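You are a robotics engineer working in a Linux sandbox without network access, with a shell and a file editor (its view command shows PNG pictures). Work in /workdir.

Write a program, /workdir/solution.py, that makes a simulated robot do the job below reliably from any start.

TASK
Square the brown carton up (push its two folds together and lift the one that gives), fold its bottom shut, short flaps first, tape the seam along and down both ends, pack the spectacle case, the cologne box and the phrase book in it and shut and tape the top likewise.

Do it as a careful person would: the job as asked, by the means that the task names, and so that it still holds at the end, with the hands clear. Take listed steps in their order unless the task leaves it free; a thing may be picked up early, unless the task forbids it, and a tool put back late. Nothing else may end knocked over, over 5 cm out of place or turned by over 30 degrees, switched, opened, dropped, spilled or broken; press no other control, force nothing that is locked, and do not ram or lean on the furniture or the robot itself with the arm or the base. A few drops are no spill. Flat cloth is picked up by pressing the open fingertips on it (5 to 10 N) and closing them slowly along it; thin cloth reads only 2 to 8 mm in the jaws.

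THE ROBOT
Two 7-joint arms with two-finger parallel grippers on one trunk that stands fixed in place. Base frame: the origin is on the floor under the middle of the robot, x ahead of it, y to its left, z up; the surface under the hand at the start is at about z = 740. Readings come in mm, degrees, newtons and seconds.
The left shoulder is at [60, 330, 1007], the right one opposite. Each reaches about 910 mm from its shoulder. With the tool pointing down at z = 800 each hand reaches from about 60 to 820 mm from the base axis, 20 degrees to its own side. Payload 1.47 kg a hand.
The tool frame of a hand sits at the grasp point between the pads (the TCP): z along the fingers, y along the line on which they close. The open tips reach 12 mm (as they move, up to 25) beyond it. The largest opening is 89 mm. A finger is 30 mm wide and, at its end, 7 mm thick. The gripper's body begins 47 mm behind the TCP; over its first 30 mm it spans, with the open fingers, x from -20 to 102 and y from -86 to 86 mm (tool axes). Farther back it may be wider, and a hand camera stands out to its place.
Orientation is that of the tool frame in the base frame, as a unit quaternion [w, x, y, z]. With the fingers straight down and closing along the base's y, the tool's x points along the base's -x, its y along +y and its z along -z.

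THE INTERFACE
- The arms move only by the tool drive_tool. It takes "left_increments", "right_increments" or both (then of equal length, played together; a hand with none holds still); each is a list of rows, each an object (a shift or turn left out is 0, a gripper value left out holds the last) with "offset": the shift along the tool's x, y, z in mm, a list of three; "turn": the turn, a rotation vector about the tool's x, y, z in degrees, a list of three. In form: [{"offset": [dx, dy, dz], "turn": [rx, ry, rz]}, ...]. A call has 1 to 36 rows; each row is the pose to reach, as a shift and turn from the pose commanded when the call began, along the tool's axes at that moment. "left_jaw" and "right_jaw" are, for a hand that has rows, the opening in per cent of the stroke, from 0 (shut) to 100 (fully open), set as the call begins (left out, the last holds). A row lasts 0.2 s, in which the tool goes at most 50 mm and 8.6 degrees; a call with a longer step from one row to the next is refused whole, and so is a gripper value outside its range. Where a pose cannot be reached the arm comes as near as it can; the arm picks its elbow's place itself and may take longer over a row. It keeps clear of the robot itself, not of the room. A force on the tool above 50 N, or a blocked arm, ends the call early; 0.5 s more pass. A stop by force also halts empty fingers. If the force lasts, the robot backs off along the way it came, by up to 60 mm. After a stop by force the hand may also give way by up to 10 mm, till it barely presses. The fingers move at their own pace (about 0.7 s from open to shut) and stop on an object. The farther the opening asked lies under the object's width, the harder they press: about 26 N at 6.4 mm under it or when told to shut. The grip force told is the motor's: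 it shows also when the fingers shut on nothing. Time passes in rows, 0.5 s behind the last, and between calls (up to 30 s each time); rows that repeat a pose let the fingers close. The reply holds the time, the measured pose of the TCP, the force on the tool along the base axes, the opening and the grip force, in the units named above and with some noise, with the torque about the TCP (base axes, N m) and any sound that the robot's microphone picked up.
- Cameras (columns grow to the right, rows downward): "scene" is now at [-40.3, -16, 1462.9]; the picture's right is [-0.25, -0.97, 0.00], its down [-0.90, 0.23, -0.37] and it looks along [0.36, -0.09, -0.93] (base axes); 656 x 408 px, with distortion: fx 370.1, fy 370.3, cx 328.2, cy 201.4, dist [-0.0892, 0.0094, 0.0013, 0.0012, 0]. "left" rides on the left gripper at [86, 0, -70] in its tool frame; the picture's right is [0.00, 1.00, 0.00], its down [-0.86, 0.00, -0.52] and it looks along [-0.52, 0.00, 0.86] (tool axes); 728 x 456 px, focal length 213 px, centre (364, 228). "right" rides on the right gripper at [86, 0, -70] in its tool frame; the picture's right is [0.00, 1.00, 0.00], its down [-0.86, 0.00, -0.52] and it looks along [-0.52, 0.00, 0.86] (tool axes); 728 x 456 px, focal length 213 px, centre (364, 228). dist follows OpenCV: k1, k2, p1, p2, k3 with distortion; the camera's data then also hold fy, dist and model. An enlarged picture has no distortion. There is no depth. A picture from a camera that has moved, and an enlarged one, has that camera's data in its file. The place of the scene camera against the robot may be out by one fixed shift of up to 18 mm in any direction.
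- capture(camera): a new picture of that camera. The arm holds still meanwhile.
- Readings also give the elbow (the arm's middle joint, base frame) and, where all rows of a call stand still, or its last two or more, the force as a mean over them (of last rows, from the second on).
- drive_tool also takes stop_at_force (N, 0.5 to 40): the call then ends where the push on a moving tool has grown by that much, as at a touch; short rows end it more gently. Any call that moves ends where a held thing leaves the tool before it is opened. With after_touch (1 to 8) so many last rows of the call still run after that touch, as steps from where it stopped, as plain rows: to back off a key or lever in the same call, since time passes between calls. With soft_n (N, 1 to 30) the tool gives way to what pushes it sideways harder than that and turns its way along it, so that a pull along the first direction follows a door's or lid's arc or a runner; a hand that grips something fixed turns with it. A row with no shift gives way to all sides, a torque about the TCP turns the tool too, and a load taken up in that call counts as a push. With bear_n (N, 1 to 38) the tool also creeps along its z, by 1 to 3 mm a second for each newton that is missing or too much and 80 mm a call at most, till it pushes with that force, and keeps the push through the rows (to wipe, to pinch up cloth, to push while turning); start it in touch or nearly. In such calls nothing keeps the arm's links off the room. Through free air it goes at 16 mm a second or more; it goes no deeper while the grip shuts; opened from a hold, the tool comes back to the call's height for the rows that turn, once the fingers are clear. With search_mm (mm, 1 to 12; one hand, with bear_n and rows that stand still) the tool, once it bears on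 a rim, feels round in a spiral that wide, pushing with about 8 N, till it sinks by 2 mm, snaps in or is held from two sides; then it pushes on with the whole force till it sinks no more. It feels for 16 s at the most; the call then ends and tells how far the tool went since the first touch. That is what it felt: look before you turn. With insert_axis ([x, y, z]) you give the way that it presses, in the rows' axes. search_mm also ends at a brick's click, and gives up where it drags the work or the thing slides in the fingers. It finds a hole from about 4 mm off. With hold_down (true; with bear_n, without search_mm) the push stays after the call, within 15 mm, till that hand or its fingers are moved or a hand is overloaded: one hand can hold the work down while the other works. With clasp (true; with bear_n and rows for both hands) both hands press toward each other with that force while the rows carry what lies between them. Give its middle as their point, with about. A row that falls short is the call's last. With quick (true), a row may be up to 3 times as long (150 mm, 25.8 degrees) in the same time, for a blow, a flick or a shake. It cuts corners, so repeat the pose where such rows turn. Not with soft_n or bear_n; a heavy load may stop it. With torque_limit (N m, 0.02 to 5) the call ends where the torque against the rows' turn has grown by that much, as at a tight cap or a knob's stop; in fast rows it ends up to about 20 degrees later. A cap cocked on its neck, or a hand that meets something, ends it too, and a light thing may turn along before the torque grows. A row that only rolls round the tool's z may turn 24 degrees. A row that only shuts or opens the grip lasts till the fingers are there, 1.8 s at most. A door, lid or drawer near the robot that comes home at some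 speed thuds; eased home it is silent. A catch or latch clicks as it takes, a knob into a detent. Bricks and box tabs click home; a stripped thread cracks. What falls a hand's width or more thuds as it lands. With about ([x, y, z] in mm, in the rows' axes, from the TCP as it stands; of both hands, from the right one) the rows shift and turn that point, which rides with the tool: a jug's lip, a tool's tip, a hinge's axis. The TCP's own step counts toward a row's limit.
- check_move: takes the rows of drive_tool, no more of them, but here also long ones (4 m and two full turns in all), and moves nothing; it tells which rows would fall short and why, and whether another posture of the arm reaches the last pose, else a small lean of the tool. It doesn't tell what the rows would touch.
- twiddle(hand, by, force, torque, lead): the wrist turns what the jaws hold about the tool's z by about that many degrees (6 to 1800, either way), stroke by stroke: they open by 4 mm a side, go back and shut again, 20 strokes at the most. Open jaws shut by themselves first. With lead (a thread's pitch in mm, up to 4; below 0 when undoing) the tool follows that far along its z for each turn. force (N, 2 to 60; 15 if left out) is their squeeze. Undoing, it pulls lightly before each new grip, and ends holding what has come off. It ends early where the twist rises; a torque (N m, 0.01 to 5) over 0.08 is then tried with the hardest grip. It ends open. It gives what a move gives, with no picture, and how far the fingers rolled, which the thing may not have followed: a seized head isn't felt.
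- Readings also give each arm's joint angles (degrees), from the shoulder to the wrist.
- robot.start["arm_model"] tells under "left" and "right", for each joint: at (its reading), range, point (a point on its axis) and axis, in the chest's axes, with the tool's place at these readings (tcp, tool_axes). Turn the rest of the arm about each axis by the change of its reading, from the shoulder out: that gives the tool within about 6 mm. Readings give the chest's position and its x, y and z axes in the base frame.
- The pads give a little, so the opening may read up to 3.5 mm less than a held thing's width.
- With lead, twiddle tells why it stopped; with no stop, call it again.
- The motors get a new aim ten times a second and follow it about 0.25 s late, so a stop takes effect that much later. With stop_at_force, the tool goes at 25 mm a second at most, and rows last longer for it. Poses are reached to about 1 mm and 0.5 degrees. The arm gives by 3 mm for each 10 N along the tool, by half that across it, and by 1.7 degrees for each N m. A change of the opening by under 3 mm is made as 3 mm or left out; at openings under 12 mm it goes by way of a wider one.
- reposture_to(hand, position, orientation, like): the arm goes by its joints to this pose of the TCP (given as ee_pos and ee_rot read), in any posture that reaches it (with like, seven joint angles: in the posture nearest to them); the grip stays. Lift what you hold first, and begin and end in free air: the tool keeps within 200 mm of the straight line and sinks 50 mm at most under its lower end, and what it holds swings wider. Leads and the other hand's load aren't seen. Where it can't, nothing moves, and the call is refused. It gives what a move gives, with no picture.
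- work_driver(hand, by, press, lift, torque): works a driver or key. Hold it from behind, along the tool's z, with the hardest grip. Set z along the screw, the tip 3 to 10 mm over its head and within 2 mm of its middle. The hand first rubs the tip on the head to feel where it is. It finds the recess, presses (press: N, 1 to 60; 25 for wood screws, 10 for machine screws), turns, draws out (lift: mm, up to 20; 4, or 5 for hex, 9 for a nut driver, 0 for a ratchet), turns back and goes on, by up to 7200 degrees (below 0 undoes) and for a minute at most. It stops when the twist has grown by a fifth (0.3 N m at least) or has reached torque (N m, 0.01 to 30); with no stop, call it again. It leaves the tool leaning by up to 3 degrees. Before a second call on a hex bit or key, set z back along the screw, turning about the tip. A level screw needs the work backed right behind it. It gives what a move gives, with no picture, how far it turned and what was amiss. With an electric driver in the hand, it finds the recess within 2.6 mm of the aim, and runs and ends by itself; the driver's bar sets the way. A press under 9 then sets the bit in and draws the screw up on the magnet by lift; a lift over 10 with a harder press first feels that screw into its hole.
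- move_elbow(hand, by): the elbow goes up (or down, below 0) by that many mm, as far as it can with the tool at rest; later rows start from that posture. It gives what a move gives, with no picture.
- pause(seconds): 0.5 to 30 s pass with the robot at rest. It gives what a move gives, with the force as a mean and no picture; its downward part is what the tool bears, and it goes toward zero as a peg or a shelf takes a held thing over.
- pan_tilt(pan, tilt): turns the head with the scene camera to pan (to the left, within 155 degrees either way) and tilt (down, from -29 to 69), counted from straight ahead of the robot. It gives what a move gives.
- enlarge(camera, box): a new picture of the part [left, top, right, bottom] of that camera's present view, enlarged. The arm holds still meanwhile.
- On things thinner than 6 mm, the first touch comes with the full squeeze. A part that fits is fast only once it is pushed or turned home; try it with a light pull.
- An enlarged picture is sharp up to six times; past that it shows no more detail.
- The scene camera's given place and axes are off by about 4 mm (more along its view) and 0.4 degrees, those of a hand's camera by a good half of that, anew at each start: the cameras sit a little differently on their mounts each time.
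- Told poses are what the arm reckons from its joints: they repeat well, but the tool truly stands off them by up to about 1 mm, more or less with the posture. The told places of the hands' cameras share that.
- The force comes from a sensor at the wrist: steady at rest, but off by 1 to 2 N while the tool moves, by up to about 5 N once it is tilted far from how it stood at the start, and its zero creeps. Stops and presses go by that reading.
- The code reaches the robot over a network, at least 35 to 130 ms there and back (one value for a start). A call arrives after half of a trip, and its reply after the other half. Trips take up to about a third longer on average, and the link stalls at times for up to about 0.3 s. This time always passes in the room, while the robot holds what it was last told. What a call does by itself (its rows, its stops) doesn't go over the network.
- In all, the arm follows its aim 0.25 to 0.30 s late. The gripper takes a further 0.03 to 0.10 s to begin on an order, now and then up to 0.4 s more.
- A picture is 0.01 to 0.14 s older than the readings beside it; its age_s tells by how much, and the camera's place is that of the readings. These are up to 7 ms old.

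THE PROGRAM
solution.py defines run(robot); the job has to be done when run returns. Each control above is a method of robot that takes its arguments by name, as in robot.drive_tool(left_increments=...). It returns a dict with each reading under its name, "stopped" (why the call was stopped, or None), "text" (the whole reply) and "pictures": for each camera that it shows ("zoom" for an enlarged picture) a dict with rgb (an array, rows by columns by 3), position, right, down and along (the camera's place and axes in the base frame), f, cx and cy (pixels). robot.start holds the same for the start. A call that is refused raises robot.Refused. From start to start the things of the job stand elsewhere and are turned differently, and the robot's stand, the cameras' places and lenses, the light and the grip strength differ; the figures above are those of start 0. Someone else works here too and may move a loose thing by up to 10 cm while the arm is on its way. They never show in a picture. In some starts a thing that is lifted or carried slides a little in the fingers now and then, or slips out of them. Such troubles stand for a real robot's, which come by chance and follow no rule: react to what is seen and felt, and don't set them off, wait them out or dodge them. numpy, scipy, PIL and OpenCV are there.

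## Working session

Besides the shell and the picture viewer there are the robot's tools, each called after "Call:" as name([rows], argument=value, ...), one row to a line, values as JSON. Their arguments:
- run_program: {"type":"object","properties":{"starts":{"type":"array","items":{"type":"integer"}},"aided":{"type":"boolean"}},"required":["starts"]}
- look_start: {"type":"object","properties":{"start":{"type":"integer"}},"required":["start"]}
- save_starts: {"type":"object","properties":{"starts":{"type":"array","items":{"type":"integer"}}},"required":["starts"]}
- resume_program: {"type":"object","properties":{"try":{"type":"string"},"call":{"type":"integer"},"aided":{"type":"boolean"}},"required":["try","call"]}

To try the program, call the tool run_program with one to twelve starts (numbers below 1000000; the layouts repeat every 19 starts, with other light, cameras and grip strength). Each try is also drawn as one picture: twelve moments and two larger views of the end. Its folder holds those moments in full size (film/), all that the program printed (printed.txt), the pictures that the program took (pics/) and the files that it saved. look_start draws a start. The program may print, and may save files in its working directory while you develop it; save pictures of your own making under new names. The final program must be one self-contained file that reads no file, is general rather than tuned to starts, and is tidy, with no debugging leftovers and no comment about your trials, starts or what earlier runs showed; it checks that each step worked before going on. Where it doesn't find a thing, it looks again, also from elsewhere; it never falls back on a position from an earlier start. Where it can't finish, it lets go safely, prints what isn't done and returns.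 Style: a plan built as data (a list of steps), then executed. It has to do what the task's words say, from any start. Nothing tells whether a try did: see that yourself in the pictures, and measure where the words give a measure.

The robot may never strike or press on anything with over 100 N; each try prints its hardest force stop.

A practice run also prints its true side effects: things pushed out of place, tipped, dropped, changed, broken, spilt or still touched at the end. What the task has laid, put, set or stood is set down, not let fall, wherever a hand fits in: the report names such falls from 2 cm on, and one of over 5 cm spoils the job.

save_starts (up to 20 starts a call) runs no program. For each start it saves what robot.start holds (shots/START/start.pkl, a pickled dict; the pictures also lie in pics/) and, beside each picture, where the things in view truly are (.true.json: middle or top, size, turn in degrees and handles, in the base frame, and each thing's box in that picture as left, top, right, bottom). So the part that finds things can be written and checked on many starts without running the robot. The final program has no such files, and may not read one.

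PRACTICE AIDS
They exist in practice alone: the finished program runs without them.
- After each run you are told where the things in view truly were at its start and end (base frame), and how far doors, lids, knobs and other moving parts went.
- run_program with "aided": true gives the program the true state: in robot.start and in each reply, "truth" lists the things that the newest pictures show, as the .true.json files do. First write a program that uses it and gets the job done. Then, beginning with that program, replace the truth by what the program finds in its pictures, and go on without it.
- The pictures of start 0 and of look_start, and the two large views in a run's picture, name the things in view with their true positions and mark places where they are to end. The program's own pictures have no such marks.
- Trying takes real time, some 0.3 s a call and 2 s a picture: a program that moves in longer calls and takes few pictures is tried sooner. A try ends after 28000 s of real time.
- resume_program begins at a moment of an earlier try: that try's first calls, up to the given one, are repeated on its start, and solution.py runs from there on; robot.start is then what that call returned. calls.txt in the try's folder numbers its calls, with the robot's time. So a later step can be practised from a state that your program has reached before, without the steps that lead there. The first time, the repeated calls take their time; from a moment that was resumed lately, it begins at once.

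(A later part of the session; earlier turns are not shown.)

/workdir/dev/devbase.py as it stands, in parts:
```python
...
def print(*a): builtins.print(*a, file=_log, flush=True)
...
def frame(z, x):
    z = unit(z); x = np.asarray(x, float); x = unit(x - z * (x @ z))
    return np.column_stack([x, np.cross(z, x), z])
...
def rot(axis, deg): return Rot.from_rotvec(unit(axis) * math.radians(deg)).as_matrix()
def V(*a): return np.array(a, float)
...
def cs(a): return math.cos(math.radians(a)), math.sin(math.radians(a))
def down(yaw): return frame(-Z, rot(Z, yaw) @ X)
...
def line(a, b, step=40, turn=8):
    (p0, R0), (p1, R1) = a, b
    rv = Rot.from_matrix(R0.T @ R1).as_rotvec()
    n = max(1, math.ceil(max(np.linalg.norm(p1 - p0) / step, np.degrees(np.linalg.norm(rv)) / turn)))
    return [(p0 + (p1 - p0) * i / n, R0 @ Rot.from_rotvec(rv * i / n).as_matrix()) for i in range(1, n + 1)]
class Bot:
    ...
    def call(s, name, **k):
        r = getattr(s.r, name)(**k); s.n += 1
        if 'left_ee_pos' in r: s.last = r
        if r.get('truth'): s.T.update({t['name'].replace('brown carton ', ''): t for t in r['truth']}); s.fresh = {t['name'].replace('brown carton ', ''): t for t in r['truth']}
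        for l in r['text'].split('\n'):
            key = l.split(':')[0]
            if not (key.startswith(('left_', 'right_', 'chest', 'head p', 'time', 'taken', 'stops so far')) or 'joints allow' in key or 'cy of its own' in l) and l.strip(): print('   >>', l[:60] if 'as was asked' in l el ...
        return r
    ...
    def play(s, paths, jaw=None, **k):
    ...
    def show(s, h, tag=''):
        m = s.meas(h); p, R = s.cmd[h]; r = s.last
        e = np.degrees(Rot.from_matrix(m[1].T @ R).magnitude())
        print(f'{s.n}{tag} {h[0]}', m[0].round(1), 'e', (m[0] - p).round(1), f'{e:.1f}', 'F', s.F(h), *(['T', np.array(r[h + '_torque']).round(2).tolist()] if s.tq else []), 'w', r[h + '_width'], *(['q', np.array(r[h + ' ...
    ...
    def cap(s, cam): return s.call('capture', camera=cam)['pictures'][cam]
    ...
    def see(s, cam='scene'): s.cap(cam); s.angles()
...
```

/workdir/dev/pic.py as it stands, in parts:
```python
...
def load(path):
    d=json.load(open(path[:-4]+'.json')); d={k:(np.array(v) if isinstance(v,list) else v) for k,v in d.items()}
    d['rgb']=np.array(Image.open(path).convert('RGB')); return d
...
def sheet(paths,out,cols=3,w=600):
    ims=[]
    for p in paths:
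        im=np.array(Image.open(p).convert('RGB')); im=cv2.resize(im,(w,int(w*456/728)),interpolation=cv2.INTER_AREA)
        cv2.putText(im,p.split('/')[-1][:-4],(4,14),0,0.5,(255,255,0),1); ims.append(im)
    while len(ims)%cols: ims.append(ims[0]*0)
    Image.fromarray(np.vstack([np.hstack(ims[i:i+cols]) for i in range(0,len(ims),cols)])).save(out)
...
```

```bash
cd /workdir && dev/r 3 600 scene
```

```text
21:50:29
runs/025_start1
   wall 89 89 | B lrfb 90 90 90 90 | T 0 0 0 ? ([330.0, -50.0, 859.0], -89.0, 90)
17.908799334237816 [-109   38  124  133 -141  -29   48] [ -31   56   50  100 -153  -61  108]
20.4913227166779 [-117   36  114  129 -141  -46   36] [ -36   53   41   98 -154  -73  100]
6 l [401.2  84.5 858.4] e [ 2.2  3.9 -0.8] 0.6 F [ 0.4 10.6  0.6] w 57.1
6 r [ 406.1 -184.1  858.8] e [ 2.6 -5.5 -0.4] 0.6 F [ 0.8 -9.6  1. ] w 58.5 q [ -89   66   66  144 -150  -13    0]
   wall 89 89 | B lrfb 90 90 90 90 | T 0 0 0 1 ([404.0, -49.0, 970.0], -89.0, 180)
   >> stopped in row 8 (right hand): the force on the tool changed
11 l [398.5  14.4 814.5] e [0. 0. 0.] 0.0 F [-2.3  1.6  2.6] w 56.8
11 r [ 403.5 -255.3  814.1] e [0. 0. 0.] 0.0 F [ 0.5 -1.5 -0.3] w 57.5
[ 400.  -120.   814.4]
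   wall 89 89 | B lrfb 90 90 90 90 | T 0 0 0 ? ([402.0, -120.0, 885.0], -89.0, 180)
16 l [399.3  13.6 813.6] e [ 1.8  4.  -0.6] 0.6 F [ 0.6 11.8  2.9] w 57.1
16 r [ 403.2 -254.9  814.1] e [ 1.2 -5.3 -0.1] 0.2 F [ -0.6 -11.8   1.6] w 58.8
   wall 89 89 | B lrfb 89 89 90 90 | T 0 0 0 1 ([474.0, -120.0, 897.0], -89.0, 90)
   >> the right wrist leant on something, up to 8 N
   >> the right wrist leant on something, up to 48 N
   >> hardest press of base, trunk or arm so far: 48 N
   >> stopped in row 8 (left hand): the force on the tool changed 
21 l [400.8  14.  792.8] e [0. 0. 0.] 0.0 F [-2.2  2.3  1.9] w 56.8
21 r [ 408.4 -255.3  797.7] e [0. 0. 0.] 0.0 F [ 0.4 -2.  -0.6] w 57.5
[ 400.  -120.   792.6]
   >> the right wrist leant on something, up to 49 N
   >> hardest press of base, trunk or arm so far: 48 N
   >> stopped in row 7 (right hand): the arm was blocked (hand on something outside); the commanded pose is now the measured one
   wall 89 89 | B lrfb 89 89 90 90 | T 0 0 0 1 ([475.0, -118.0, 790.0], -89.0, 90)
   >> hardest press of base, trunk or arm so far: 48 N
   wall 89 89 | B lrfb 89 89 ? 90 | T 0 0 0 1 ([475.0, -118.0, 790.0], -89.0, 90)
   >> hardest press of base, trunk or arm so far: 48 N
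   >> hardest press of base, trunk or arm so far: 48 N
   wall 89 89 | B lrfb 89 89 ? 90 | T 0 0 0 1 ([475.0, -118.0, 790.0], -89.0, 90)
{'name': 'brown carton inside', 'top': [403.0, -120.0, 748.0], 'size': [198.0, 128.0], 'yaw': -89.0}
```

View /tmp/s.png

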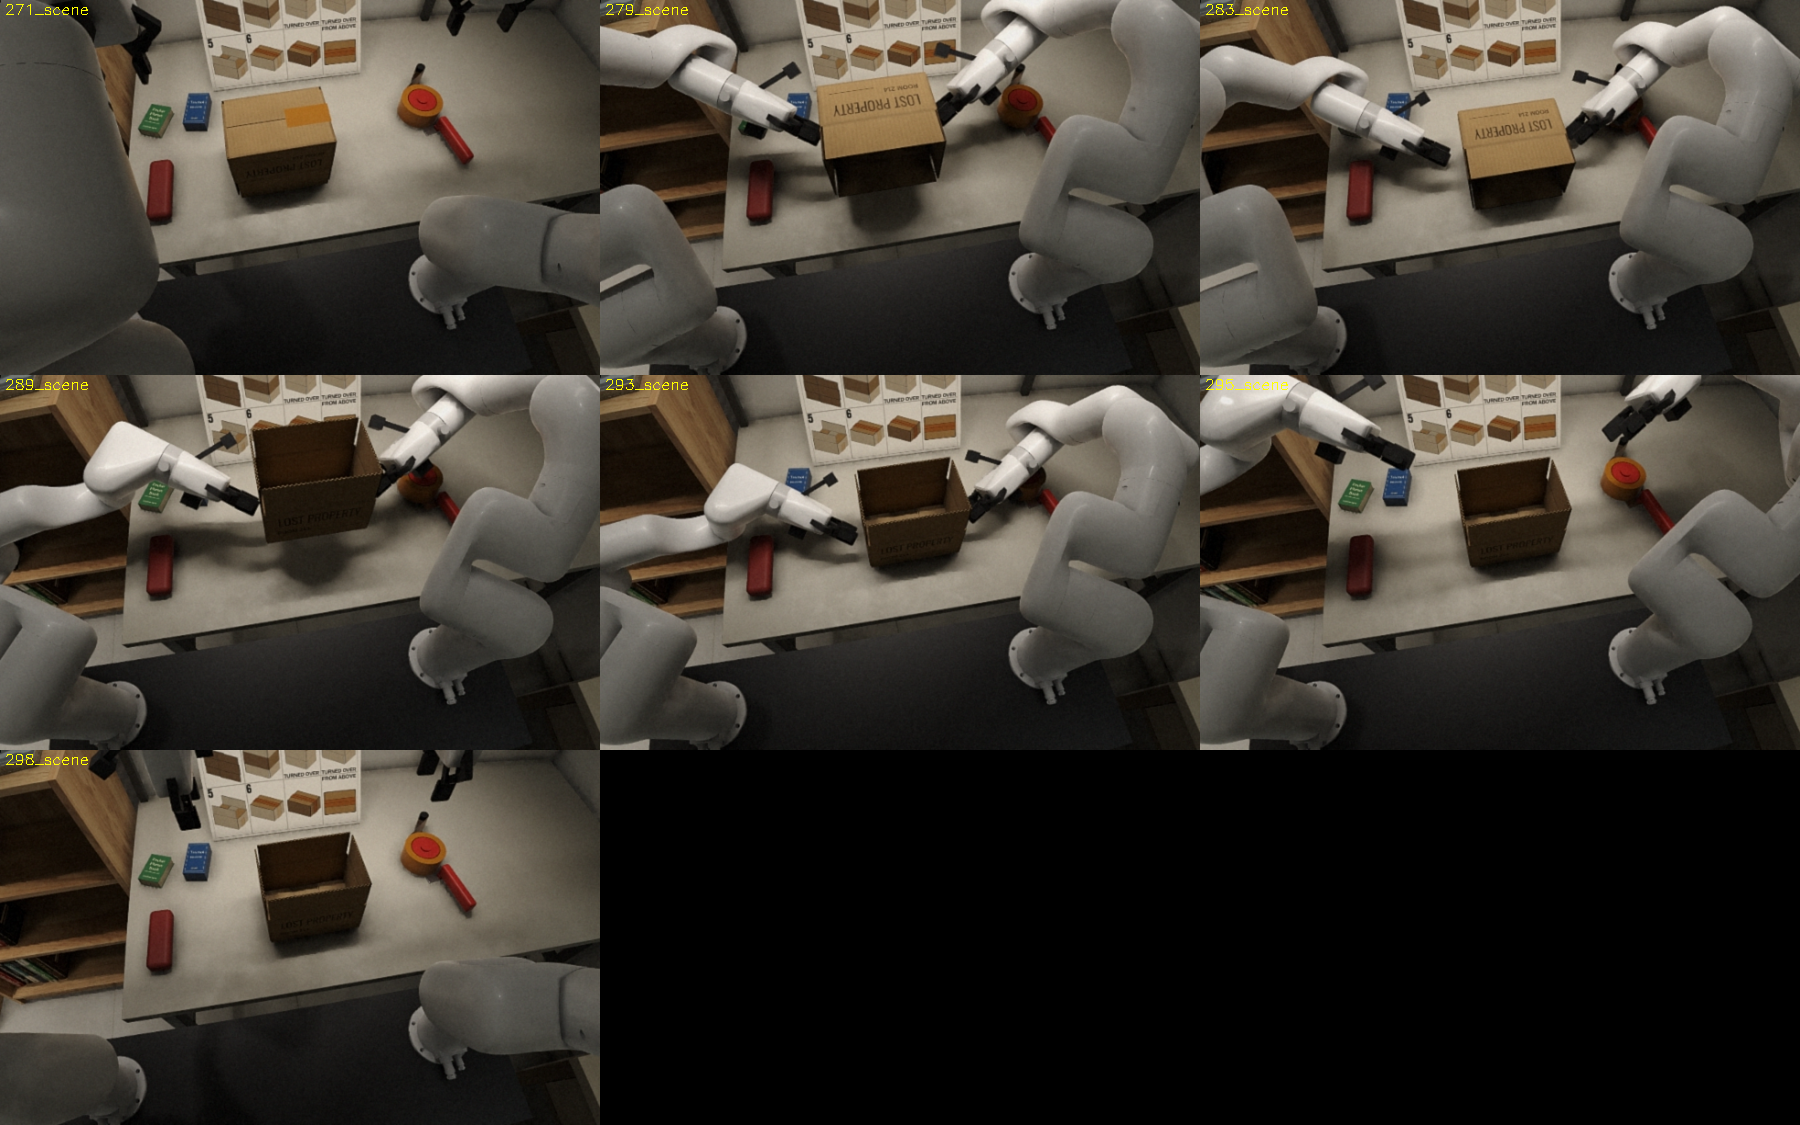

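```bash
cd /workdir
cat > dev/e14.py <<'E'
SIDE = {'left': 1, 'right': -1}
def run(robot):
    b = Bot(robot); b.verbose = False; C = V(403, -120.5, 790); e1 = rot(Z, 1.5) @ Y; e2 = np.cross(e1, Z)
    def to(P, step=30, **k): b.play({h: line(b.cmd[h], P[h], step, 6) for h in P}, **k)
    up = lambda P, d: {h: (p + d * Z, R) for h, (p, R) in P.items()}
    def arc(f, a0, a1, st=6, v=True, **k):
        b.verbose = v; b.play({h: [f(h, a) for a in np.linspace(a0, a1, int(abs(a1 - a0) / st) + 2)] for h in SIDE}, **k); b.verbose = False; b.see()
    Rl = {h: rot(e2, -35 * s) @ frame(-Z, s * e1) for h, s in SIDE.items()}
    def flare(h, a, r=55):
        s = SIDE[h]; H = C - s * 72 * e2 + 48 * Z + 20 * s * e1; n = -s * e2; R = Rl[h]
        c, sn = cs(a); d = c * Z + sn * n; m = -c * n + sn * Z
        return H + r * d + m * 2 - R @ V(15, -7 * np.sign(m @ R[:, 1]) * (a < 85), 24.5), R
    P = {h: flare(h, -15) for h in SIDE}; to(up(P, 80), jaw={h: 0 for h in SIDE}); to(P); b.see()
    arc(flare, -15, 30); arc(flare, 30, 0, v=False); arc(flare, 0, 60, stop_at_force=10); arc(flare, 60, 10, v=False)
    arc(flare, 10, 90, stop_at_force=10); arc(flare, 80, 20, v=False); to(up(b.cmd, 100))
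    Rs = {h: rot(e2, -10 * s) @ frame(-Z, s * e1) for h, s in SIDE.items()}
    def sp(h, a, r=45):
        s = SIDE[h]; H = C + s * 107 * e1 + 44 * Z; n = -s * e1; R = Rs[h]
        c, sn = cs(a); d = c * Z + sn * n; m = -c * n + sn * Z
        return H + r * d + m * (2 + 15 * abs(m @ R[:, 0]) + 7 * abs(m @ R[:, 1])) - 24.5 * R[:, 2], R
    P = {h: sp(h, -20) for h in SIDE}; to(up(P, 80)); to(P); arc(sp, -20, 108); arc(sp, 108, 30, v=False); to(up(b.cmd, 80))
    def lp(h, a, r=50):
        s = SIDE[h]; H = C - s * 72 * e2 + 48 * Z + 8 * s * e1; n = s * e2; R = Rl[h]
        c, sn = cs(a); d = c * Z + sn * n; m = -c * n + sn * Z
        return H + r * d + m * 2 - R @ V(15, -7 * np.sign(m @ R[:, 1]) * (a < 85), 24.5), R
    b.cap('left'); print(b.last['time'])
E
cat dev/devbase.py dev/aik.py dev/e14.py > solution.py; tail -2 runs/025_start1/calls.txt
```

```text
246 443.6 s reposture_to
247 443.6 s capture
```

Call:
resume_program(try="025_start1", call=247, aided=true)

```text
start 1: the program ran to its end; ended at 480 s after 24 calls; force stops 0; side effects: none; picture: runs/026_start1/film.png
truly, at the start (base frame, mm): brown carton middle [390.0, -40.0, 742.0], turned -90.0 degrees; spectacle case middle [370.0, 235.0, 757.0], turned -2.0 degrees; brown carton inside top [348.0, -40.0, 813.0], turned -90.0 degrees; cologne box middle [584.0, 142.0, 758.0], turned -100.0 degrees; phrase book middle [579.0, 252.0, 753.0], turned -113.0 degrees; brown carton back top flap middle [474.0, -180.0, 751.0], turned to 0.0 degrees (shut 90.0, open 0.0); brown carton back wall middle [390.0, -180.0, 751.0], turned to 178.0 degrees (shut 90.0, open 0.0); brown carton front top flap middle [474.0, -40.0, 742.0], turned to 0.0 degrees (shut 90.0, open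 0.0); brown carton back bottom flap middle [306.0, -180.0, 751.0], turned to 0.0 degrees (shut 90.0, open 0.0); brown carton left top flap middle [470.0, -5.0, 748.0], turned to 0.0 degrees (shut 90.0, open 0.0); brown carton left wall middle [390.0, -5.0, 748.0], turned to 2.0 degrees (shut 90.0, open 0.0); brown carton front bottom flap middle [306.0, -40.0, 742.0], turned to 0.0 degrees (shut 90.0, open 0.0); brown carton left bottom flap middle [310.0, -5.0, 748.0], turned to 0.0 degrees (shut 90.0, open 0.0); carton leaflet middle [759.0, -110.0, 873.0], turned -90.0 degrees; red tape gun middle [464.0, -446.0, 769.0], turned 10.0 degrees; grey paperback book middle [730.0, 470.0, 1055.0], turned -84.0 degrees
truly, at the end (base frame, mm): brown carton middle [474.0, -118.0, 790.0], turned -87.0 degrees; spectacle case middle [370.0, 235.0, 757.0], turned -2.0 degrees; brown carton inside top [403.0, -122.0, 748.0], turned -87.0 degrees; cologne box middle [584.0, 142.0, 758.0], turned -100.0 degrees; phrase book middle [579.0, 252.0, 753.0], turned -113.0 degrees; brown carton right top flap middle [407.0, -201.0, 856.0], turned to 52.3 degrees (shut 90.0, open 0.0); brown carton left top flap middle [399.0, -44.0, 856.0], turned to 52.3 degrees (shut 90.0, open 0.0); brown carton back top flap middle [307.0, -128.0, 864.0], turned to -43.3 degrees (shut 90.0, open 0.0); brown carton front top flap middle [499.0, -117.0, 864.0], turned to -43.6 degrees (shut 90.0, open 0.0); brown carton left wall middle [397.0, -16.0, 790.0], turned to 89.5 degrees (shut 90.0, open 0.0); brown carton right wall middle [408.0, -229.0, 790.0], turned to 89.5 degrees (shut 90.0, open 0.0); brown carton back wall middle [331.0, -127.0, 790.0], turned to 90.5 degrees (shut 90.0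, open 0.0); brown carton right bottom flap middle [406.0, -194.0, 746.0], turned to 89.9 degrees (shut 90.0, open 0.0); brown carton left bottom flap middle [399.0, -51.0, 746.0], turned to 89.9 degrees (shut 90.0, open 0.0); brown carton back bottom flap middle [367.0, -125.0, 742.0], turned to 90.2 degrees (shut 90.0, open 0.0); brown carton front bottom flap middle [439.0, -120.0, 742.0], turned to 90.2 degrees (shut 90.0, open 0.0)
truly, parts that move: brown carton back top flap turns from 90 (shut) to 0 (open) degrees: 0 at the start, -87.4 to 1.4 on the way, -43.3 at the end; brown carton back wall turns from 90 (shut) to 0 (open) degrees: 178 at the start, 90.4 to 178 on the way, 90.5 at the end; brown carton front top flap turns from 90 (shut) to 0 (open) degrees: 0 at the start, -88.4 to 0 on the way, -43.6 at the end; brown carton back bottom flap turns from 90 (shut) to 0 (open) degrees: 0 at the start, 0 to 90.3 on the way, 90.2 at the end; brown carton left top flap turns from 90 (shut) to 0 (open) degrees: 0 at the start, 0 to 102.5 on the way, 52.3 at the end; brown carton left wall turns from 90 (shut) to 0 (open) degrees: 2 at the start, 2 to 89.6 on the way, 89.5 at the end; brown carton front bottom flap turns from 90 (shut) to 0 (open) degrees: 0 at the start, 0 to 90.3 on the way, 90.2 at the end; brown carton left bottom flap turns from 90 (shut) to 0 (open) degrees: 0 at the start, 0 to 90 on the way, 89.9 at the end
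```

```bash
cd /workdir && dev/r 4 450; tail -2 runs/026*/calls.txt
```

```text
21:57:35
runs/026_start1
   >> hardest press of base, trunk or arm so far: 45 N
   >> hardest press of base, trunk or arm so far: 45 N
   wall 89 89 | B lrfb 89 89 90 90 | T 0 0 0 1 ([475.0, -118.0, 790.0], -89.0, 90)
   >> hardest press of base, trunk or arm so far: 45 N
4 l [ 315.4 -100.3  915.5] e [3.7 0.8 0.2] 0.5 F [ 6.  -1.   0.8] w 0.0
4 r [ 491.8 -139.3  913.9] e [-2.5  0.6 -1.4] 0.6 F [-6.2  1.7  0.1] w 0.0
   wall 89 89 | B lrfb 89 89 90 90 | T 0 0 -28 -24 ([473.0, -117.0, 790.0], -88.0, 90)
   >> hardest press of base, trunk or arm so far: 45 N
   wall 89 89 | B lrfb 89 89 90 90 | T 0 0 -11 -9 ([473.0, -118.0, 790.0], -88.0, 90)
   >> hardest press of base, trunk or arm so far: 45 N
8 l [ 292.7 -101.8  898.9] e [ 1.9 -0.1  3. ] 0.5 F [ 2.4 -0.8  6.2] w 0.0
8 r [ 513.6 -138.7  896.8] e [-1.6  0.6  0.9] 0.4 F [-5.2  2.1  3.3] w 0.0
   wall 89 89 | B lrfb 89 89 90 90 | T 0 0 -55 -52 ([474.0, -117.0, 790.0], -87.0, 90)
   >> hardest press of base, trunk or arm so far: 45 N
   wall 89 89 | B lrfb 89 89 90 90 | T 0 0 -26 -24 ([474.0, -118.0, 790.0], -87.0, 90)
   >> hardest press of base, trunk or arm so far: 45 N
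12 l [ 277.6 -101.3  870.5] e [2.1 0.8 1.8] 0.4 F [ 2.6 -0.3  4.6] w 0.0
12 r [ 531.3 -139.6  870. ] e [ 0.8 -0.7  1.3] 0.2 F [-2.7  0.6  3.1] w 0.0
   wall 89 89 | B lrfb 89 89 90 90 | T 0 0 -88 -87 ([474.0, -117.0, 790.0], -87.0, 90)
   >> hardest press of base, trunk or arm so far: 45 N
   wall 89 89 | B lrfb 89 89 90 90 | T 0 0 -43 -43 ([474.0, -118.0, 790.0], -87.0, 90)
   >> hardest press of base, trunk or arm so far: 45 N
   >> hardest press of base, trunk or arm so far: 45 N
   >> hardest press of base, trunk or arm so far: 45 N
   >> hardest press of base, trunk or arm so far: 45 N
19 l [402.3 -54.8 855.9] e [1.  0.1 3.1] 0.5 F [0.1 1.4 5.9] w 0.0
19 r [ 405.6 -186.3  855.5] e [ 0.9 -0.2  2.7] 0.2 F [-0.4 -1.5  5. ] w 0.0
   wall 89 89 | B lrfb 89 89 90 90 | T 102 102 -43 -43 ([475.0, -118.0, 790.0], -87.0, 90)
   >> hardest press of base, trunk or arm so far: 45 N
   wall 89 89 | B lrfb 89 89 90 90 | T 52 52 -43 -43 ([474.0, -118.0, 790.0], -87.0, 90)
   >> hardest press of base, trunk or arm so far: 45 N
479.6
270 479.6 s drive_tool
271 479.7 s capture
```

View /tmp/s.png

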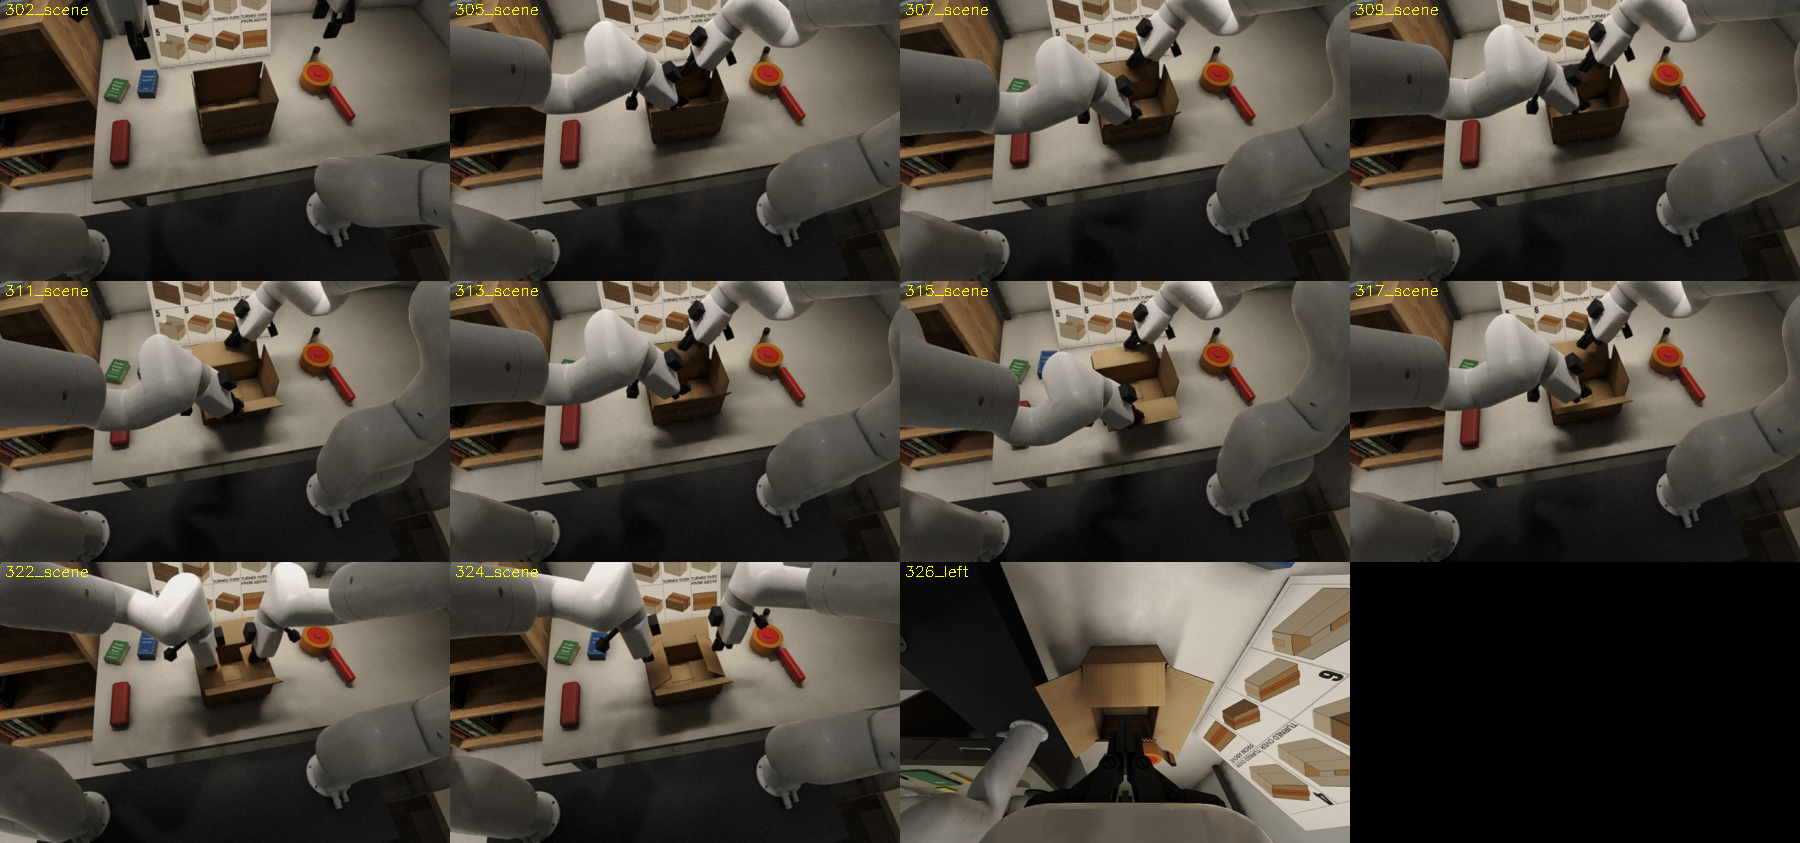

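```bash
cd /workdir && sed -i "s/'joints allow' in key or/'joints allow' in key or 'hardest press' in key or/" dev/devbase.py && cat > dev/e15.py <<'E'
SIDE = {'left': 1, 'right': -1}
def run(robot):
    b = Bot(robot); b.verbose = False; C = V(403, -122, 790); e1 = rot(Z, 3) @ Y; e2 = np.cross(e1, Z)
    def to(P, step=30, **k): b.play({h: line(b.cmd[h], P[h], step, 6) for h in P}, **k)
    up = lambda P, d: {h: (p + d * Z, R) for h, (p, R) in P.items()}
    def arc(f, a0, a1, st=6, v=True, **k):
        b.verbose = v; b.play({h: [f(h, a) for a in np.linspace(a0, a1, int(abs(a1 - a0) / st) + 2)] for h in SIDE}, **k); b.verbose = False; b.see()
    Rl = {h: rot(e2, -35 * s) @ frame(-Z, s * e1) for h, s in SIDE.items()}
    def lp(h, a, r=52):
        s = SIDE[h]; H = C - s * 72 * e2 + 48 * Z + 0 * s * e1; n = s * e2; R = Rl[h]
        c, sn = cs(a); d = c * Z + sn * n; m = -c * n + sn * Z
        P = H + r * d + m * 2 if a >= 0 else H + 70 * d - (70 - r) * Z - 2 * n
        return P - R @ V(15, -7 * np.sign(-n @ R[:, 1]) * (a < 85), 24.5), R
    P = {h: lp(h, -62) for h in SIDE}; to(up(P, 120)); to(P); b.see()
    a0 = -62
    for a in (-30, 0, 10, 20, 35, 50, 70, 92):
        arc(lp, a0, a, stop_at_force=12); a0 = a
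        if b.last['stopped']: break
    arc(lp, a0, 20, v=False); to(up(b.cmd, 80)); b.cap('left')
E
cat dev/devbase.py dev/aik.py dev/e15.py > solution.py
```

```text
(no output)
```

Call:
resume_program(try="026_start1", call=271, aided=true)

```text
start 1: the program ran to its end; ended at 491 s after 10 calls; force stops 0; side effects: lost carton back top is still touched; lost carton front top is still touched; picture: runs/027_start1/film.png
truly, at the start (base frame, mm): brown carton middle [390.0, -40.0, 742.0], turned -90.0 degrees; spectacle case middle [370.0, 235.0, 757.0], turned -2.0 degrees; brown carton inside top [348.0, -40.0, 813.0], turned -90.0 degrees; cologne box middle [584.0, 142.0, 758.0], turned -100.0 degrees; phrase book middle [579.0, 252.0, 753.0], turned -113.0 degrees; brown carton back top flap middle [474.0, -180.0, 751.0], turned to 0.0 degrees (shut 90.0, open 0.0); brown carton back wall middle [390.0, -180.0, 751.0], turned to 178.0 degrees (shut 90.0, open 0.0); brown carton front top flap middle [474.0, -40.0, 742.0], turned to 0.0 degrees (shut 90.0, open 0.0); brown carton back bottom flap middle [306.0, -180.0, 751.0], turned to 0.0 degrees (shut 90.0, open 0.0); brown carton left top flap middle [470.0, -5.0, 748.0], turned to 0.0 degrees (shut 90.0, open 0.0); brown carton left wall middle [390.0, -5.0, 748.0], turned to 2.0 degrees (shut 90.0, open 0.0); brown carton front bottom flap middle [306.0, -40.0, 742.0], turned to 0.0 degrees (shut 90.0, open 0.0); brown carton left bottom flap middle [310.0, -5.0, 748.0], turned to 0.0 degrees (shut 90.0, open 0.0); carton leaflet middle [759.0, -110.0, 873.0], turned -90.0 degrees; red tape gun middle [464.0, -446.0, 769.0], turned 10.0 degrees; grey paperback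 book middle [730.0, 470.0, 1055.0], turned -84.0 degrees
truly, at the end (base frame, mm): brown carton middle [478.0, -123.0, 798.0], turned -87.0 degrees; spectacle case middle [370.0, 235.0, 757.0], turned -2.0 degrees; cologne box middle [584.0, 142.0, 758.0], turned -100.0 degrees; phrase book middle [579.0, 252.0, 753.0], turned -113.0 degrees; brown carton front top flap middle [471.0, -123.0, 881.0], turned to 4.7 degrees (shut 90.0, open 0.0); brown carton back top flap middle [334.0, -130.0, 873.0], turned to 4.7 degrees (shut 90.0, open 0.0); brown carton left top flap middle [399.0, -48.0, 860.0], turned to 52.4 degrees (shut 90.0, open 0.0); brown carton right top flap middle [407.0, -205.0, 860.0], turned to 52.3 degrees (shut 90.0, open 0.0); brown carton back wall middle [335.0, -130.0, 790.0], turned to 90.1 degrees (shut 90.0, open 0.0); brown carton left wall middle [402.0, -20.0, 794.0], turned to 89.9 degrees (shut 90.0, open 0.0); brown carton right wall middle [412.0, -233.0, 794.0], turned to 89.9 degrees (shut 90.0, open 0.0); brown carton right bottom flap middle [413.0, -197.0, 749.0], turned to 89.9 degrees (shut 90.0, open 0.0); carton leaflet middle [759.0, -110.0, 873.0], turned -90.0 degrees; red tape gun middle [470.0, -456.0, 769.0], turned 10.0 degrees
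truly, parts that move: brown carton back top flap turns from 90 (shut) to 0 (open) degrees: 0 at the start, -87.4 to 4.7 on the way, 4.7 at the end; brown carton back wall turns from 90 (shut) to 0 (open) degrees: 178 at the start, 90.1 to 178 on the way, 90.1 at the end; brown carton front top flap turns from 90 (shut) to 0 (open) degrees: 0 at the start, -88.4 to 4.7 on the way, 4.7 at the end; brown carton back bottom flap turns from 90 (shut) to 0 (open) degrees: 0 at the start, 0 to 90.2 on the way, 90.2 at the end; brown carton left top flap turns from 90 (shut) to 0 (open) degrees: 0 at the start, 0 to 102.5 on the way, 52.4 at the end; brown carton left wall turns from 90 (shut) to 0 (open) degrees: 2 at the start, 2 to 89.9 on the way, 89.9 at the end; brown carton front bottom flap turns from 90 (shut) to 0 (open) degrees: 0 at the start, 0 to 90.3 on the way, 90.2 at the end; brown carton left bottom flap turns from 90 (shut) to 0 (open) degrees: 0 at the start, 0 to 89.9 on the way, 89.9 at the end
```

```bash
cd /workdir && dev/r 4 450; tail -2 runs/027*/calls.txt
```

```text
21:59:36
runs/027_start1
   wall 89 89 | B lrfb 89 89 90 90 | T 52 52 -43 -43 ([474.0, -118.0, 790.0], -87.0, 90)
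4 l [ 287.  -126.8  909.3] e [-0.1 -0.5  0. ] 0.2 F [-1.3 -0.1 -0.1] w 0.0
4 r [ 519.  -116.9  909.6] e [0.1 0.8 0.3] 0.4 F [ 0.9  0.7 -0.8] w 0.0
   wall 89 89 | B lrfb 89 89 90 90 | T 52 52 -24 -24 ([474.0, -117.0, 791.0], -87.0, 90)
6 l [ 321.2 -125.7  918.3] e [-0.8 -1.2 -0.4] 0.4 F [-3.4 -0.5  0.2] w 0.0
6 r [ 484.6 -119.4  918.8] e [0.6 0.1 0.1] 0.3 F [ 3.3 -0.2 -0.7] w 0.0
   wall 89 89 | B lrfb 89 89 90 90 | T 52 52 4 4 ([474.0, -118.0, 792.0], -87.0, 90)
   >> stopped in row 3 (left hand): the force on the tool changed 
8 l [ 320.6 -128.3  915.9] e [0. 0. 0.] 0.0 F [-2.7 -0.1  0.7] w 0.0
8 r [ 482.4 -121.5  921.7] e [0. 0. 0.] 0.0 F [ 2.5  0.1 -0.9] w 0.0
   wall 89 89 | B lrfb 89 89 90 90 | T 52 52 4 4 ([477.0, -120.0, 795.0], -86.0, 92)
SHORT left
280 489.8 s capture
281 491.0 s drive_tool
```

```bash
cd /workdir
cat > dev/e16.py <<'E'
SIDE = {'left': 1, 'right': -1}
def run(robot):
    b = Bot(robot); b.verbose = False; C = V(403, -122, 790); e1 = rot(Z, 3) @ Y; e2 = np.cross(e1, Z)
    def to(P, step=30, **k): b.play({h: line(b.cmd[h], P[h], step, 6) for h in P}, **k)
    up = lambda P, d: {h: (p + d * Z, R) for h, (p, R) in P.items()}
    def arc(f, a0, a1, st=6, v=True, **k):
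        b.verbose = v; b.play({h: [f(h, a) for a in np.linspace(a0, a1, int(abs(a1 - a0) / st) + 2)] for h in SIDE}, **k); b.verbose = False; b.see()
    Rs = {h: rot(e2, -10 * s) @ frame(-Z, s * e1) for h, s in SIDE.items()}
    def sp(h, a, r=45):
        s = SIDE[h]; H = C + s * 107 * e1 + 44 * Z; n = -s * e1; R = Rs[h]
        c, sn = cs(a); d = c * Z + sn * n; m = -c * n + sn * Z
        return H + r * d + m * (2 + 15 * abs(m @ R[:, 0]) + 7 * abs(m @ R[:, 1])) - 24.5 * R[:, 2], R
    to({h: sp(h, 30) for h in SIDE})
    for n in (1, 1, 2, 4):
        arc(sp, 30, 110, v=False)
        for i in range(n): b.call('pause', seconds=30)
        b.show('left'); arc(sp, 110, 30, v=False); print('held', n * 30)
    for i in range(3): b.call('pause', seconds=15); b.see()
E
cat dev/devbase.py dev/aik.py dev/e16.py > solution.py
```

```text
(no output)
```

Call:
resume_program(try="026_start1", call=271, aided=true)

```text
start 1: the program ran to its end; ended at 803 s after 31 calls; force stops 0; side effects: none; picture: runs/028_start1/film.png
truly, at the start (base frame, mm): brown carton middle [390.0, -40.0, 742.0], turned -90.0 degrees; spectacle case middle [370.0, 235.0, 757.0], turned -2.0 degrees; brown carton inside top [348.0, -40.0, 813.0], turned -90.0 degrees; cologne box middle [584.0, 142.0, 758.0], turned -100.0 degrees; phrase book middle [579.0, 252.0, 753.0], turned -113.0 degrees; brown carton back top flap middle [474.0, -180.0, 751.0], turned to 0.0 degrees (shut 90.0, open 0.0); brown carton back wall middle [390.0, -180.0, 751.0], turned to 178.0 degrees (shut 90.0, open 0.0); brown carton front top flap middle [474.0, -40.0, 742.0], turned to 0.0 degrees (shut 90.0, open 0.0); brown carton back bottom flap middle [306.0, -180.0, 751.0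], turned to 0.0 degrees (shut 90.0, open 0.0); brown carton left top flap middle [470.0, -5.0, 748.0], turned to 0.0 degrees (shut 90.0, open 0.0); brown carton left wall middle [390.0, -5.0, 748.0], turned to 2.0 degrees (shut 90.0, open 0.0); brown carton front bottom flap middle [306.0, -40.0, 742.0], turned to 0.0 degrees (shut 90.0, open 0.0); brown carton left bottom flap middle [310.0, -5.0, 748.0], turned to 0.0 degrees (shut 90.0, open 0.0); carton leaflet middle [759.0, -110.0, 873.0], turned -90.0 degrees; red tape gun middle [464.0, -446.0, 769.0], turned 10.0 degrees; grey paperback book middle [730.0, 470.0, 1055.0], turned -84.0 degrees
truly, at the end (base frame, mm): brown carton middle [475.0, -120.0, 790.0], turned -87.0 degrees; spectacle case middle [370.0, 235.0, 757.0], turned -2.0 degrees; brown carton inside top [403.0, -123.0, 748.0], turned -87.0 degrees; cologne box middle [584.0, 142.0, 758.0], turned -100.0 degrees; phrase book middle [579.0, 252.0, 753.0], turned -113.0 degrees; brown carton right top flap middle [406.0, -199.0, 851.0], turned to 62.7 degrees (shut 90.0, open 0.0); brown carton left top flap middle [399.0, -49.0, 850.0], turned to 63.1 degrees (shut 90.0, open 0.0); brown carton right wall middle [408.0, -230.0, 790.0], turned to 89.5 degrees (shut 90.0, open 0.0); brown carton left wall middle [398.0, -17.0, 790.0], turned to 89.5 degrees (shut 90.0, open 0.0); brown carton back top flap middle [307.0, -129.0, 864.0], turned to -43.2 degrees (shut 90.0, open 0.0); brown carton front top flap middle [499.0, -118.0, 864.0], turned to -43.6 degrees (shut 90.0, open 0.0); brown carton right bottom flap middle [406.0, -195.0, 745.0], turned to 89.7 degrees (shut 90.0, open 0.0); brown carton left bottom flap middle [400.0,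 -52.0, 745.0], turned to 89.7 degrees (shut 90.0, open 0.0); brown carton back wall middle [331.0, -127.0, 790.0], turned to 90.5 degrees (shut 90.0, open 0.0); brown carton back bottom flap middle [367.0, -126.0, 742.0], turned to 90.0 degrees (shut 90.0, open 0.0); brown carton front bottom flap middle [439.0, -121.0, 742.0], turned to 90.0 degrees (shut 90.0, open 0.0)
truly, parts that move: brown carton back top flap turns from 90 (shut) to 0 (open) degrees: 0 at the start, -43.3 to 0 on the way, -43.2 at the end; brown carton back wall turns from 90 (shut) to 0 (open) degrees: 178 at the start, 90.5 to 178 on the way, 90.5 at the end; brown carton front top flap turns from 90 (shut) to 0 (open) degrees: 0 at the start, -43.6 to 0 on the way, -43.6 at the end; brown carton back bottom flap turns from 90 (shut) to 0 (open) degrees: 0 at the start, 0 to 90.2 on the way, 90 at the end; brown carton left top flap turns from 90 (shut) to 0 (open) degrees: 0 at the start, 0 to 105.9 on the way, 63.1 at the end; brown carton left wall turns from 90 (shut) to 0 (open) degrees: 2 at the start, 2 to 89.5 on the way, 89.5 at the end; brown carton front bottom flap turns from 90 (shut) to 0 (open) degrees: 0 at the start, 0 to 90.2 on the way, 90 at the end; brown carton left bottom flap turns from 90 (shut) to 0 (open) degrees: 0 at the start, 0 to 89.9 on the way, 89.7 at the end
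```

```bash
cd /workdir && dev/r; tail -2 runs/028*/calls.txt
```

```text
22:09:34
runs/028_start1
   wall 89 89 | B lrfb 89 89 90 90 | T 104 104 -43 -43 ([475.0, -119.0, 790.0], -87.0, 90)
4 l [399.6 -57.4 854. ] e [ 0.  -1.   2.3] 0.3 F [-0.5  0.2  4. ] w 0.0
   wall 89 89 | B lrfb 89 89 90 90 | T 62 62 -43 -43 ([474.0, -119.0, 790.0], -87.0, 90)
held 30
   wall 89 89 | B lrfb 89 89 90 90 | T 104 105 -43 -43 ([475.0, -119.0, 790.0], -87.0, 90)
9 l [400.  -57.7 854.2] e [ 0.4 -1.3  2.5] 0.4 F [0.4 0.4 4. ] w 0.0
   wall 89 89 | B lrfb 89 89 90 90 | T 62 62 -43 -43 ([475.0, -119.0, 790.0], -87.0, 90)
held 30
   wall 89 89 | B lrfb 89 89 90 90 | T 105 104 -43 -43 ([475.0, -119.0, 790.0], -87.0, 90)
15 l [399.8 -57.8 853.5] e [ 0.2 -1.4  1.8] 0.3 F [0.9 0.5 4.4] w 0.0
   wall 89 89 | B lrfb 89 89 90 90 | T 63 62 -43 -43 ([475.0, -119.0, 790.0], -87.0, 90)
held 60
   wall 89 89 | B lrfb 89 89 90 90 | T 105 105 -43 -43 ([475.0, -119.0, 790.0], -87.0, 90)
23 l [400.1 -57.5 853.9] e [ 0.5 -1.1  2.2] 0.4 F [0.6 0.5 4. ] w 0.0
   wall 89 89 | B lrfb 89 89 90 90 | T 63 62 -43 -43 ([475.0, -120.0, 790.0], -87.0, 90)
held 120
   wall 89 89 | B lrfb 89 89 90 90 | T 63 62 -43 -43 ([475.0, -120.0, 790.0], -87.0, 90)
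   wall 89 89 | B lrfb 89 89 90 90 | T 63 62 -43 -43 ([475.0, -120.0, 790.0], -87.0, 90)
   wall 89 89 | B lrfb 89 89 90 90 | T 63 62 -43 -43 ([475.0, -120.0, 790.0], -87.0, 90)
301 802.7 s pause
302 802.8 s capture
```

```bash
cd /workdir
cat > /tmp/t.py <<'E'
import json,numpy as np
for k in range(19):
    T={}
    for cam in('scene','left','right'):
        T.update({t['name']:t for t in json.load(open(f'/workdir/shots/{k}/pics/000_{cam}.true.json'))['things']})
    def g(n):
        t=T.get(n); return '(%4d,%4d,%4d)'%(*t['centre'][:2],t['yaw']) if t else '(      ?       )'
    c=T.get('brown carton'); a=np.radians(c['yaw']+180); fc=np.array(c['centre'][:2])-70*np.array([np.cos(a),np.sin(a)])
    print('%2d flat(%4d,%4d,%4d)'%(k,*fc,c['yaw']+90),'gun',g('red tape gun'),'leaf',g('carton leaflet'),'case',g('spectacle case'),'col',g('cologne box'),'book',g('phrase book'),[ (n,t['centre']) for n,t in T.items() if not n.startswith(('brown','red tape','carton l','spect','colog','phrase'))])
E
python3 /tmp/t.py; python3 -c "
import sys; sys.path.insert(0,'dev')
from pic import *
sheet(['runs/024_start1/pics/262_scene.png','runs/024_start1/pics/263_left.png','runs/024_start1/pics/265_scene.png','runs/025_start1/pics/295_scene.png'],'/tmp/s.png',2,900)"
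```

```text
 0 flat( 471,-217,  12) gun ( 462,-555, -14) leaf ( 762,-163, -89) case ( 381, 153,  11) col ( 289,  31,  62) book ( 539, 101,  25) []
 1 flat( 390,-110,   0) gun ( 464,-446,  10) leaf ( 759,-110, -90) case ( 370, 235,  -2) col ( 584, 142,-100) book ( 579, 252,-113) [('grey paperback book', [730.0, 470.0, 1055.0])]
 2 flat( 455,-318,  -2) gun ( 587,-620,  -5) leaf ( 799,-283, -84) case ( 412,  34,-180) col ( 402, -61, -86) book ( 602,   9, 153) [('grey paperback book', [780.0, 270.0, 1055.0])]
 3 flat( 364,-226, -12) gun ( 445,-539,  15) leaf ( 765,-123, -85) case ( 364, 185, -34) col ( 506,  60, -98) book ( 618, 166,  23) [('grey paperback book', [780.0, 420.0, 1055.0])]
 4 flat( 455,-321,  13) gun ( 481,-596,  34) leaf ( 775,-338, -89) case ( 382,  56,  19) col ( 426, -73,  81) book ( 561,  -3,  91) [('cover of the grey paperback book', [730.0, 270.0, 1069.0])]
 5 flat( 463,-231, -12) gun (      ?       ) leaf (      ?       ) case ( 456, 157,   7) col ( 421,  33,  18) book ( 576,  36,-139) [('grey paperback book', [730.0, 370.0, 1055.0]), ('front half of the grey paperback book', [730.0, 370.0, 1064.0]), ('cover of the grey paperback book', [730.0, 370.0, 1069.0])]
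 6 flat( 524,-270,   1) gun ( 537,-630,  36) leaf (      ?       ) case ( 407,  57, 166) col ( 552, 103, 152) book ( 676, -10,  25) []
 7 flat( 440,-253,  28) gun (      ?       ) leaf ( 749,-188, -88) case ( 301,  98,-162) col ( 316, -11,-103) book ( 562,  38,  49) [('grey paperback book', [730.0, 320.0, 1055.0]), ('front half of the grey paperback book', [730.0, 320.0, 1064.0])]
 8 flat( 393,-203,   9) gun (      ?       ) leaf (      ?       ) case ( 286, 146,-161) col ( 453,  92,-124) book ( 572, 122,  -6) [('grey paperback book', [730.0, 370.0, 1055.0]), ('front half of the grey paperback book', [730.0, 370.0, 1064.0]), ('cover of the grey paperback book', [730.0, 370.0, 1069.0])]
 9 flat( 427,-226,  16) gun ( 541,-501,   9) leaf (      ?       ) case ( 601, 173,-174) col ( 392,  52,-174) book ( 548,  58, -12) [('grey paperback book', [830.0, 370.0, 1055.0]), ('front half of the grey paperback book', [830.0, 370.0, 1064.0])]
10 flat( 471,-159,  13) gun ( 523,-539, -14) leaf ( 788, -73, -91) case ( 367, 142, 104) col ( 497,  94, 105) book ( 633, 129, 164) []
11 flat( 559,-252, -14) gun (      ?       ) leaf (      ?       ) case ( 409,  49,  21) col ( 612,  78,  24) book ( 738,  97,  -7) [('grey paperback book', [830.0, 320.0, 1055.0]), ('front half of the grey paperback book', [830.0, 320.0, 1064.0]), ('cover of the grey paperback book', [830.0, 320.0, 1069.0])]
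12 flat( 472,-174, -20) gun ( 534,-479,  34) leaf ( 826,-128, -89) case ( 352, 152, 177) col ( 543,  79,-119) book ( 685, 155,  83) []
13 flat( 517,-198,   3) gun ( 488,-467,  -6) leaf ( 767,-259, -89) case ( 381,  82,-142) col ( 624,  48, 109) book ( 637, 174, -96) []Traceback (most recent call last):
  File "/tmp/t.py", line 8, in <module>
    c=T.get('brown carton'); a=np.radians(c['yaw']+180); fc=np.array(c['centre'][:2])-70*np.array([np.cos(a),np.sin(a)])
                                          ~^^^^^^^
TypeError: 'NoneType' object is not subscriptable
```

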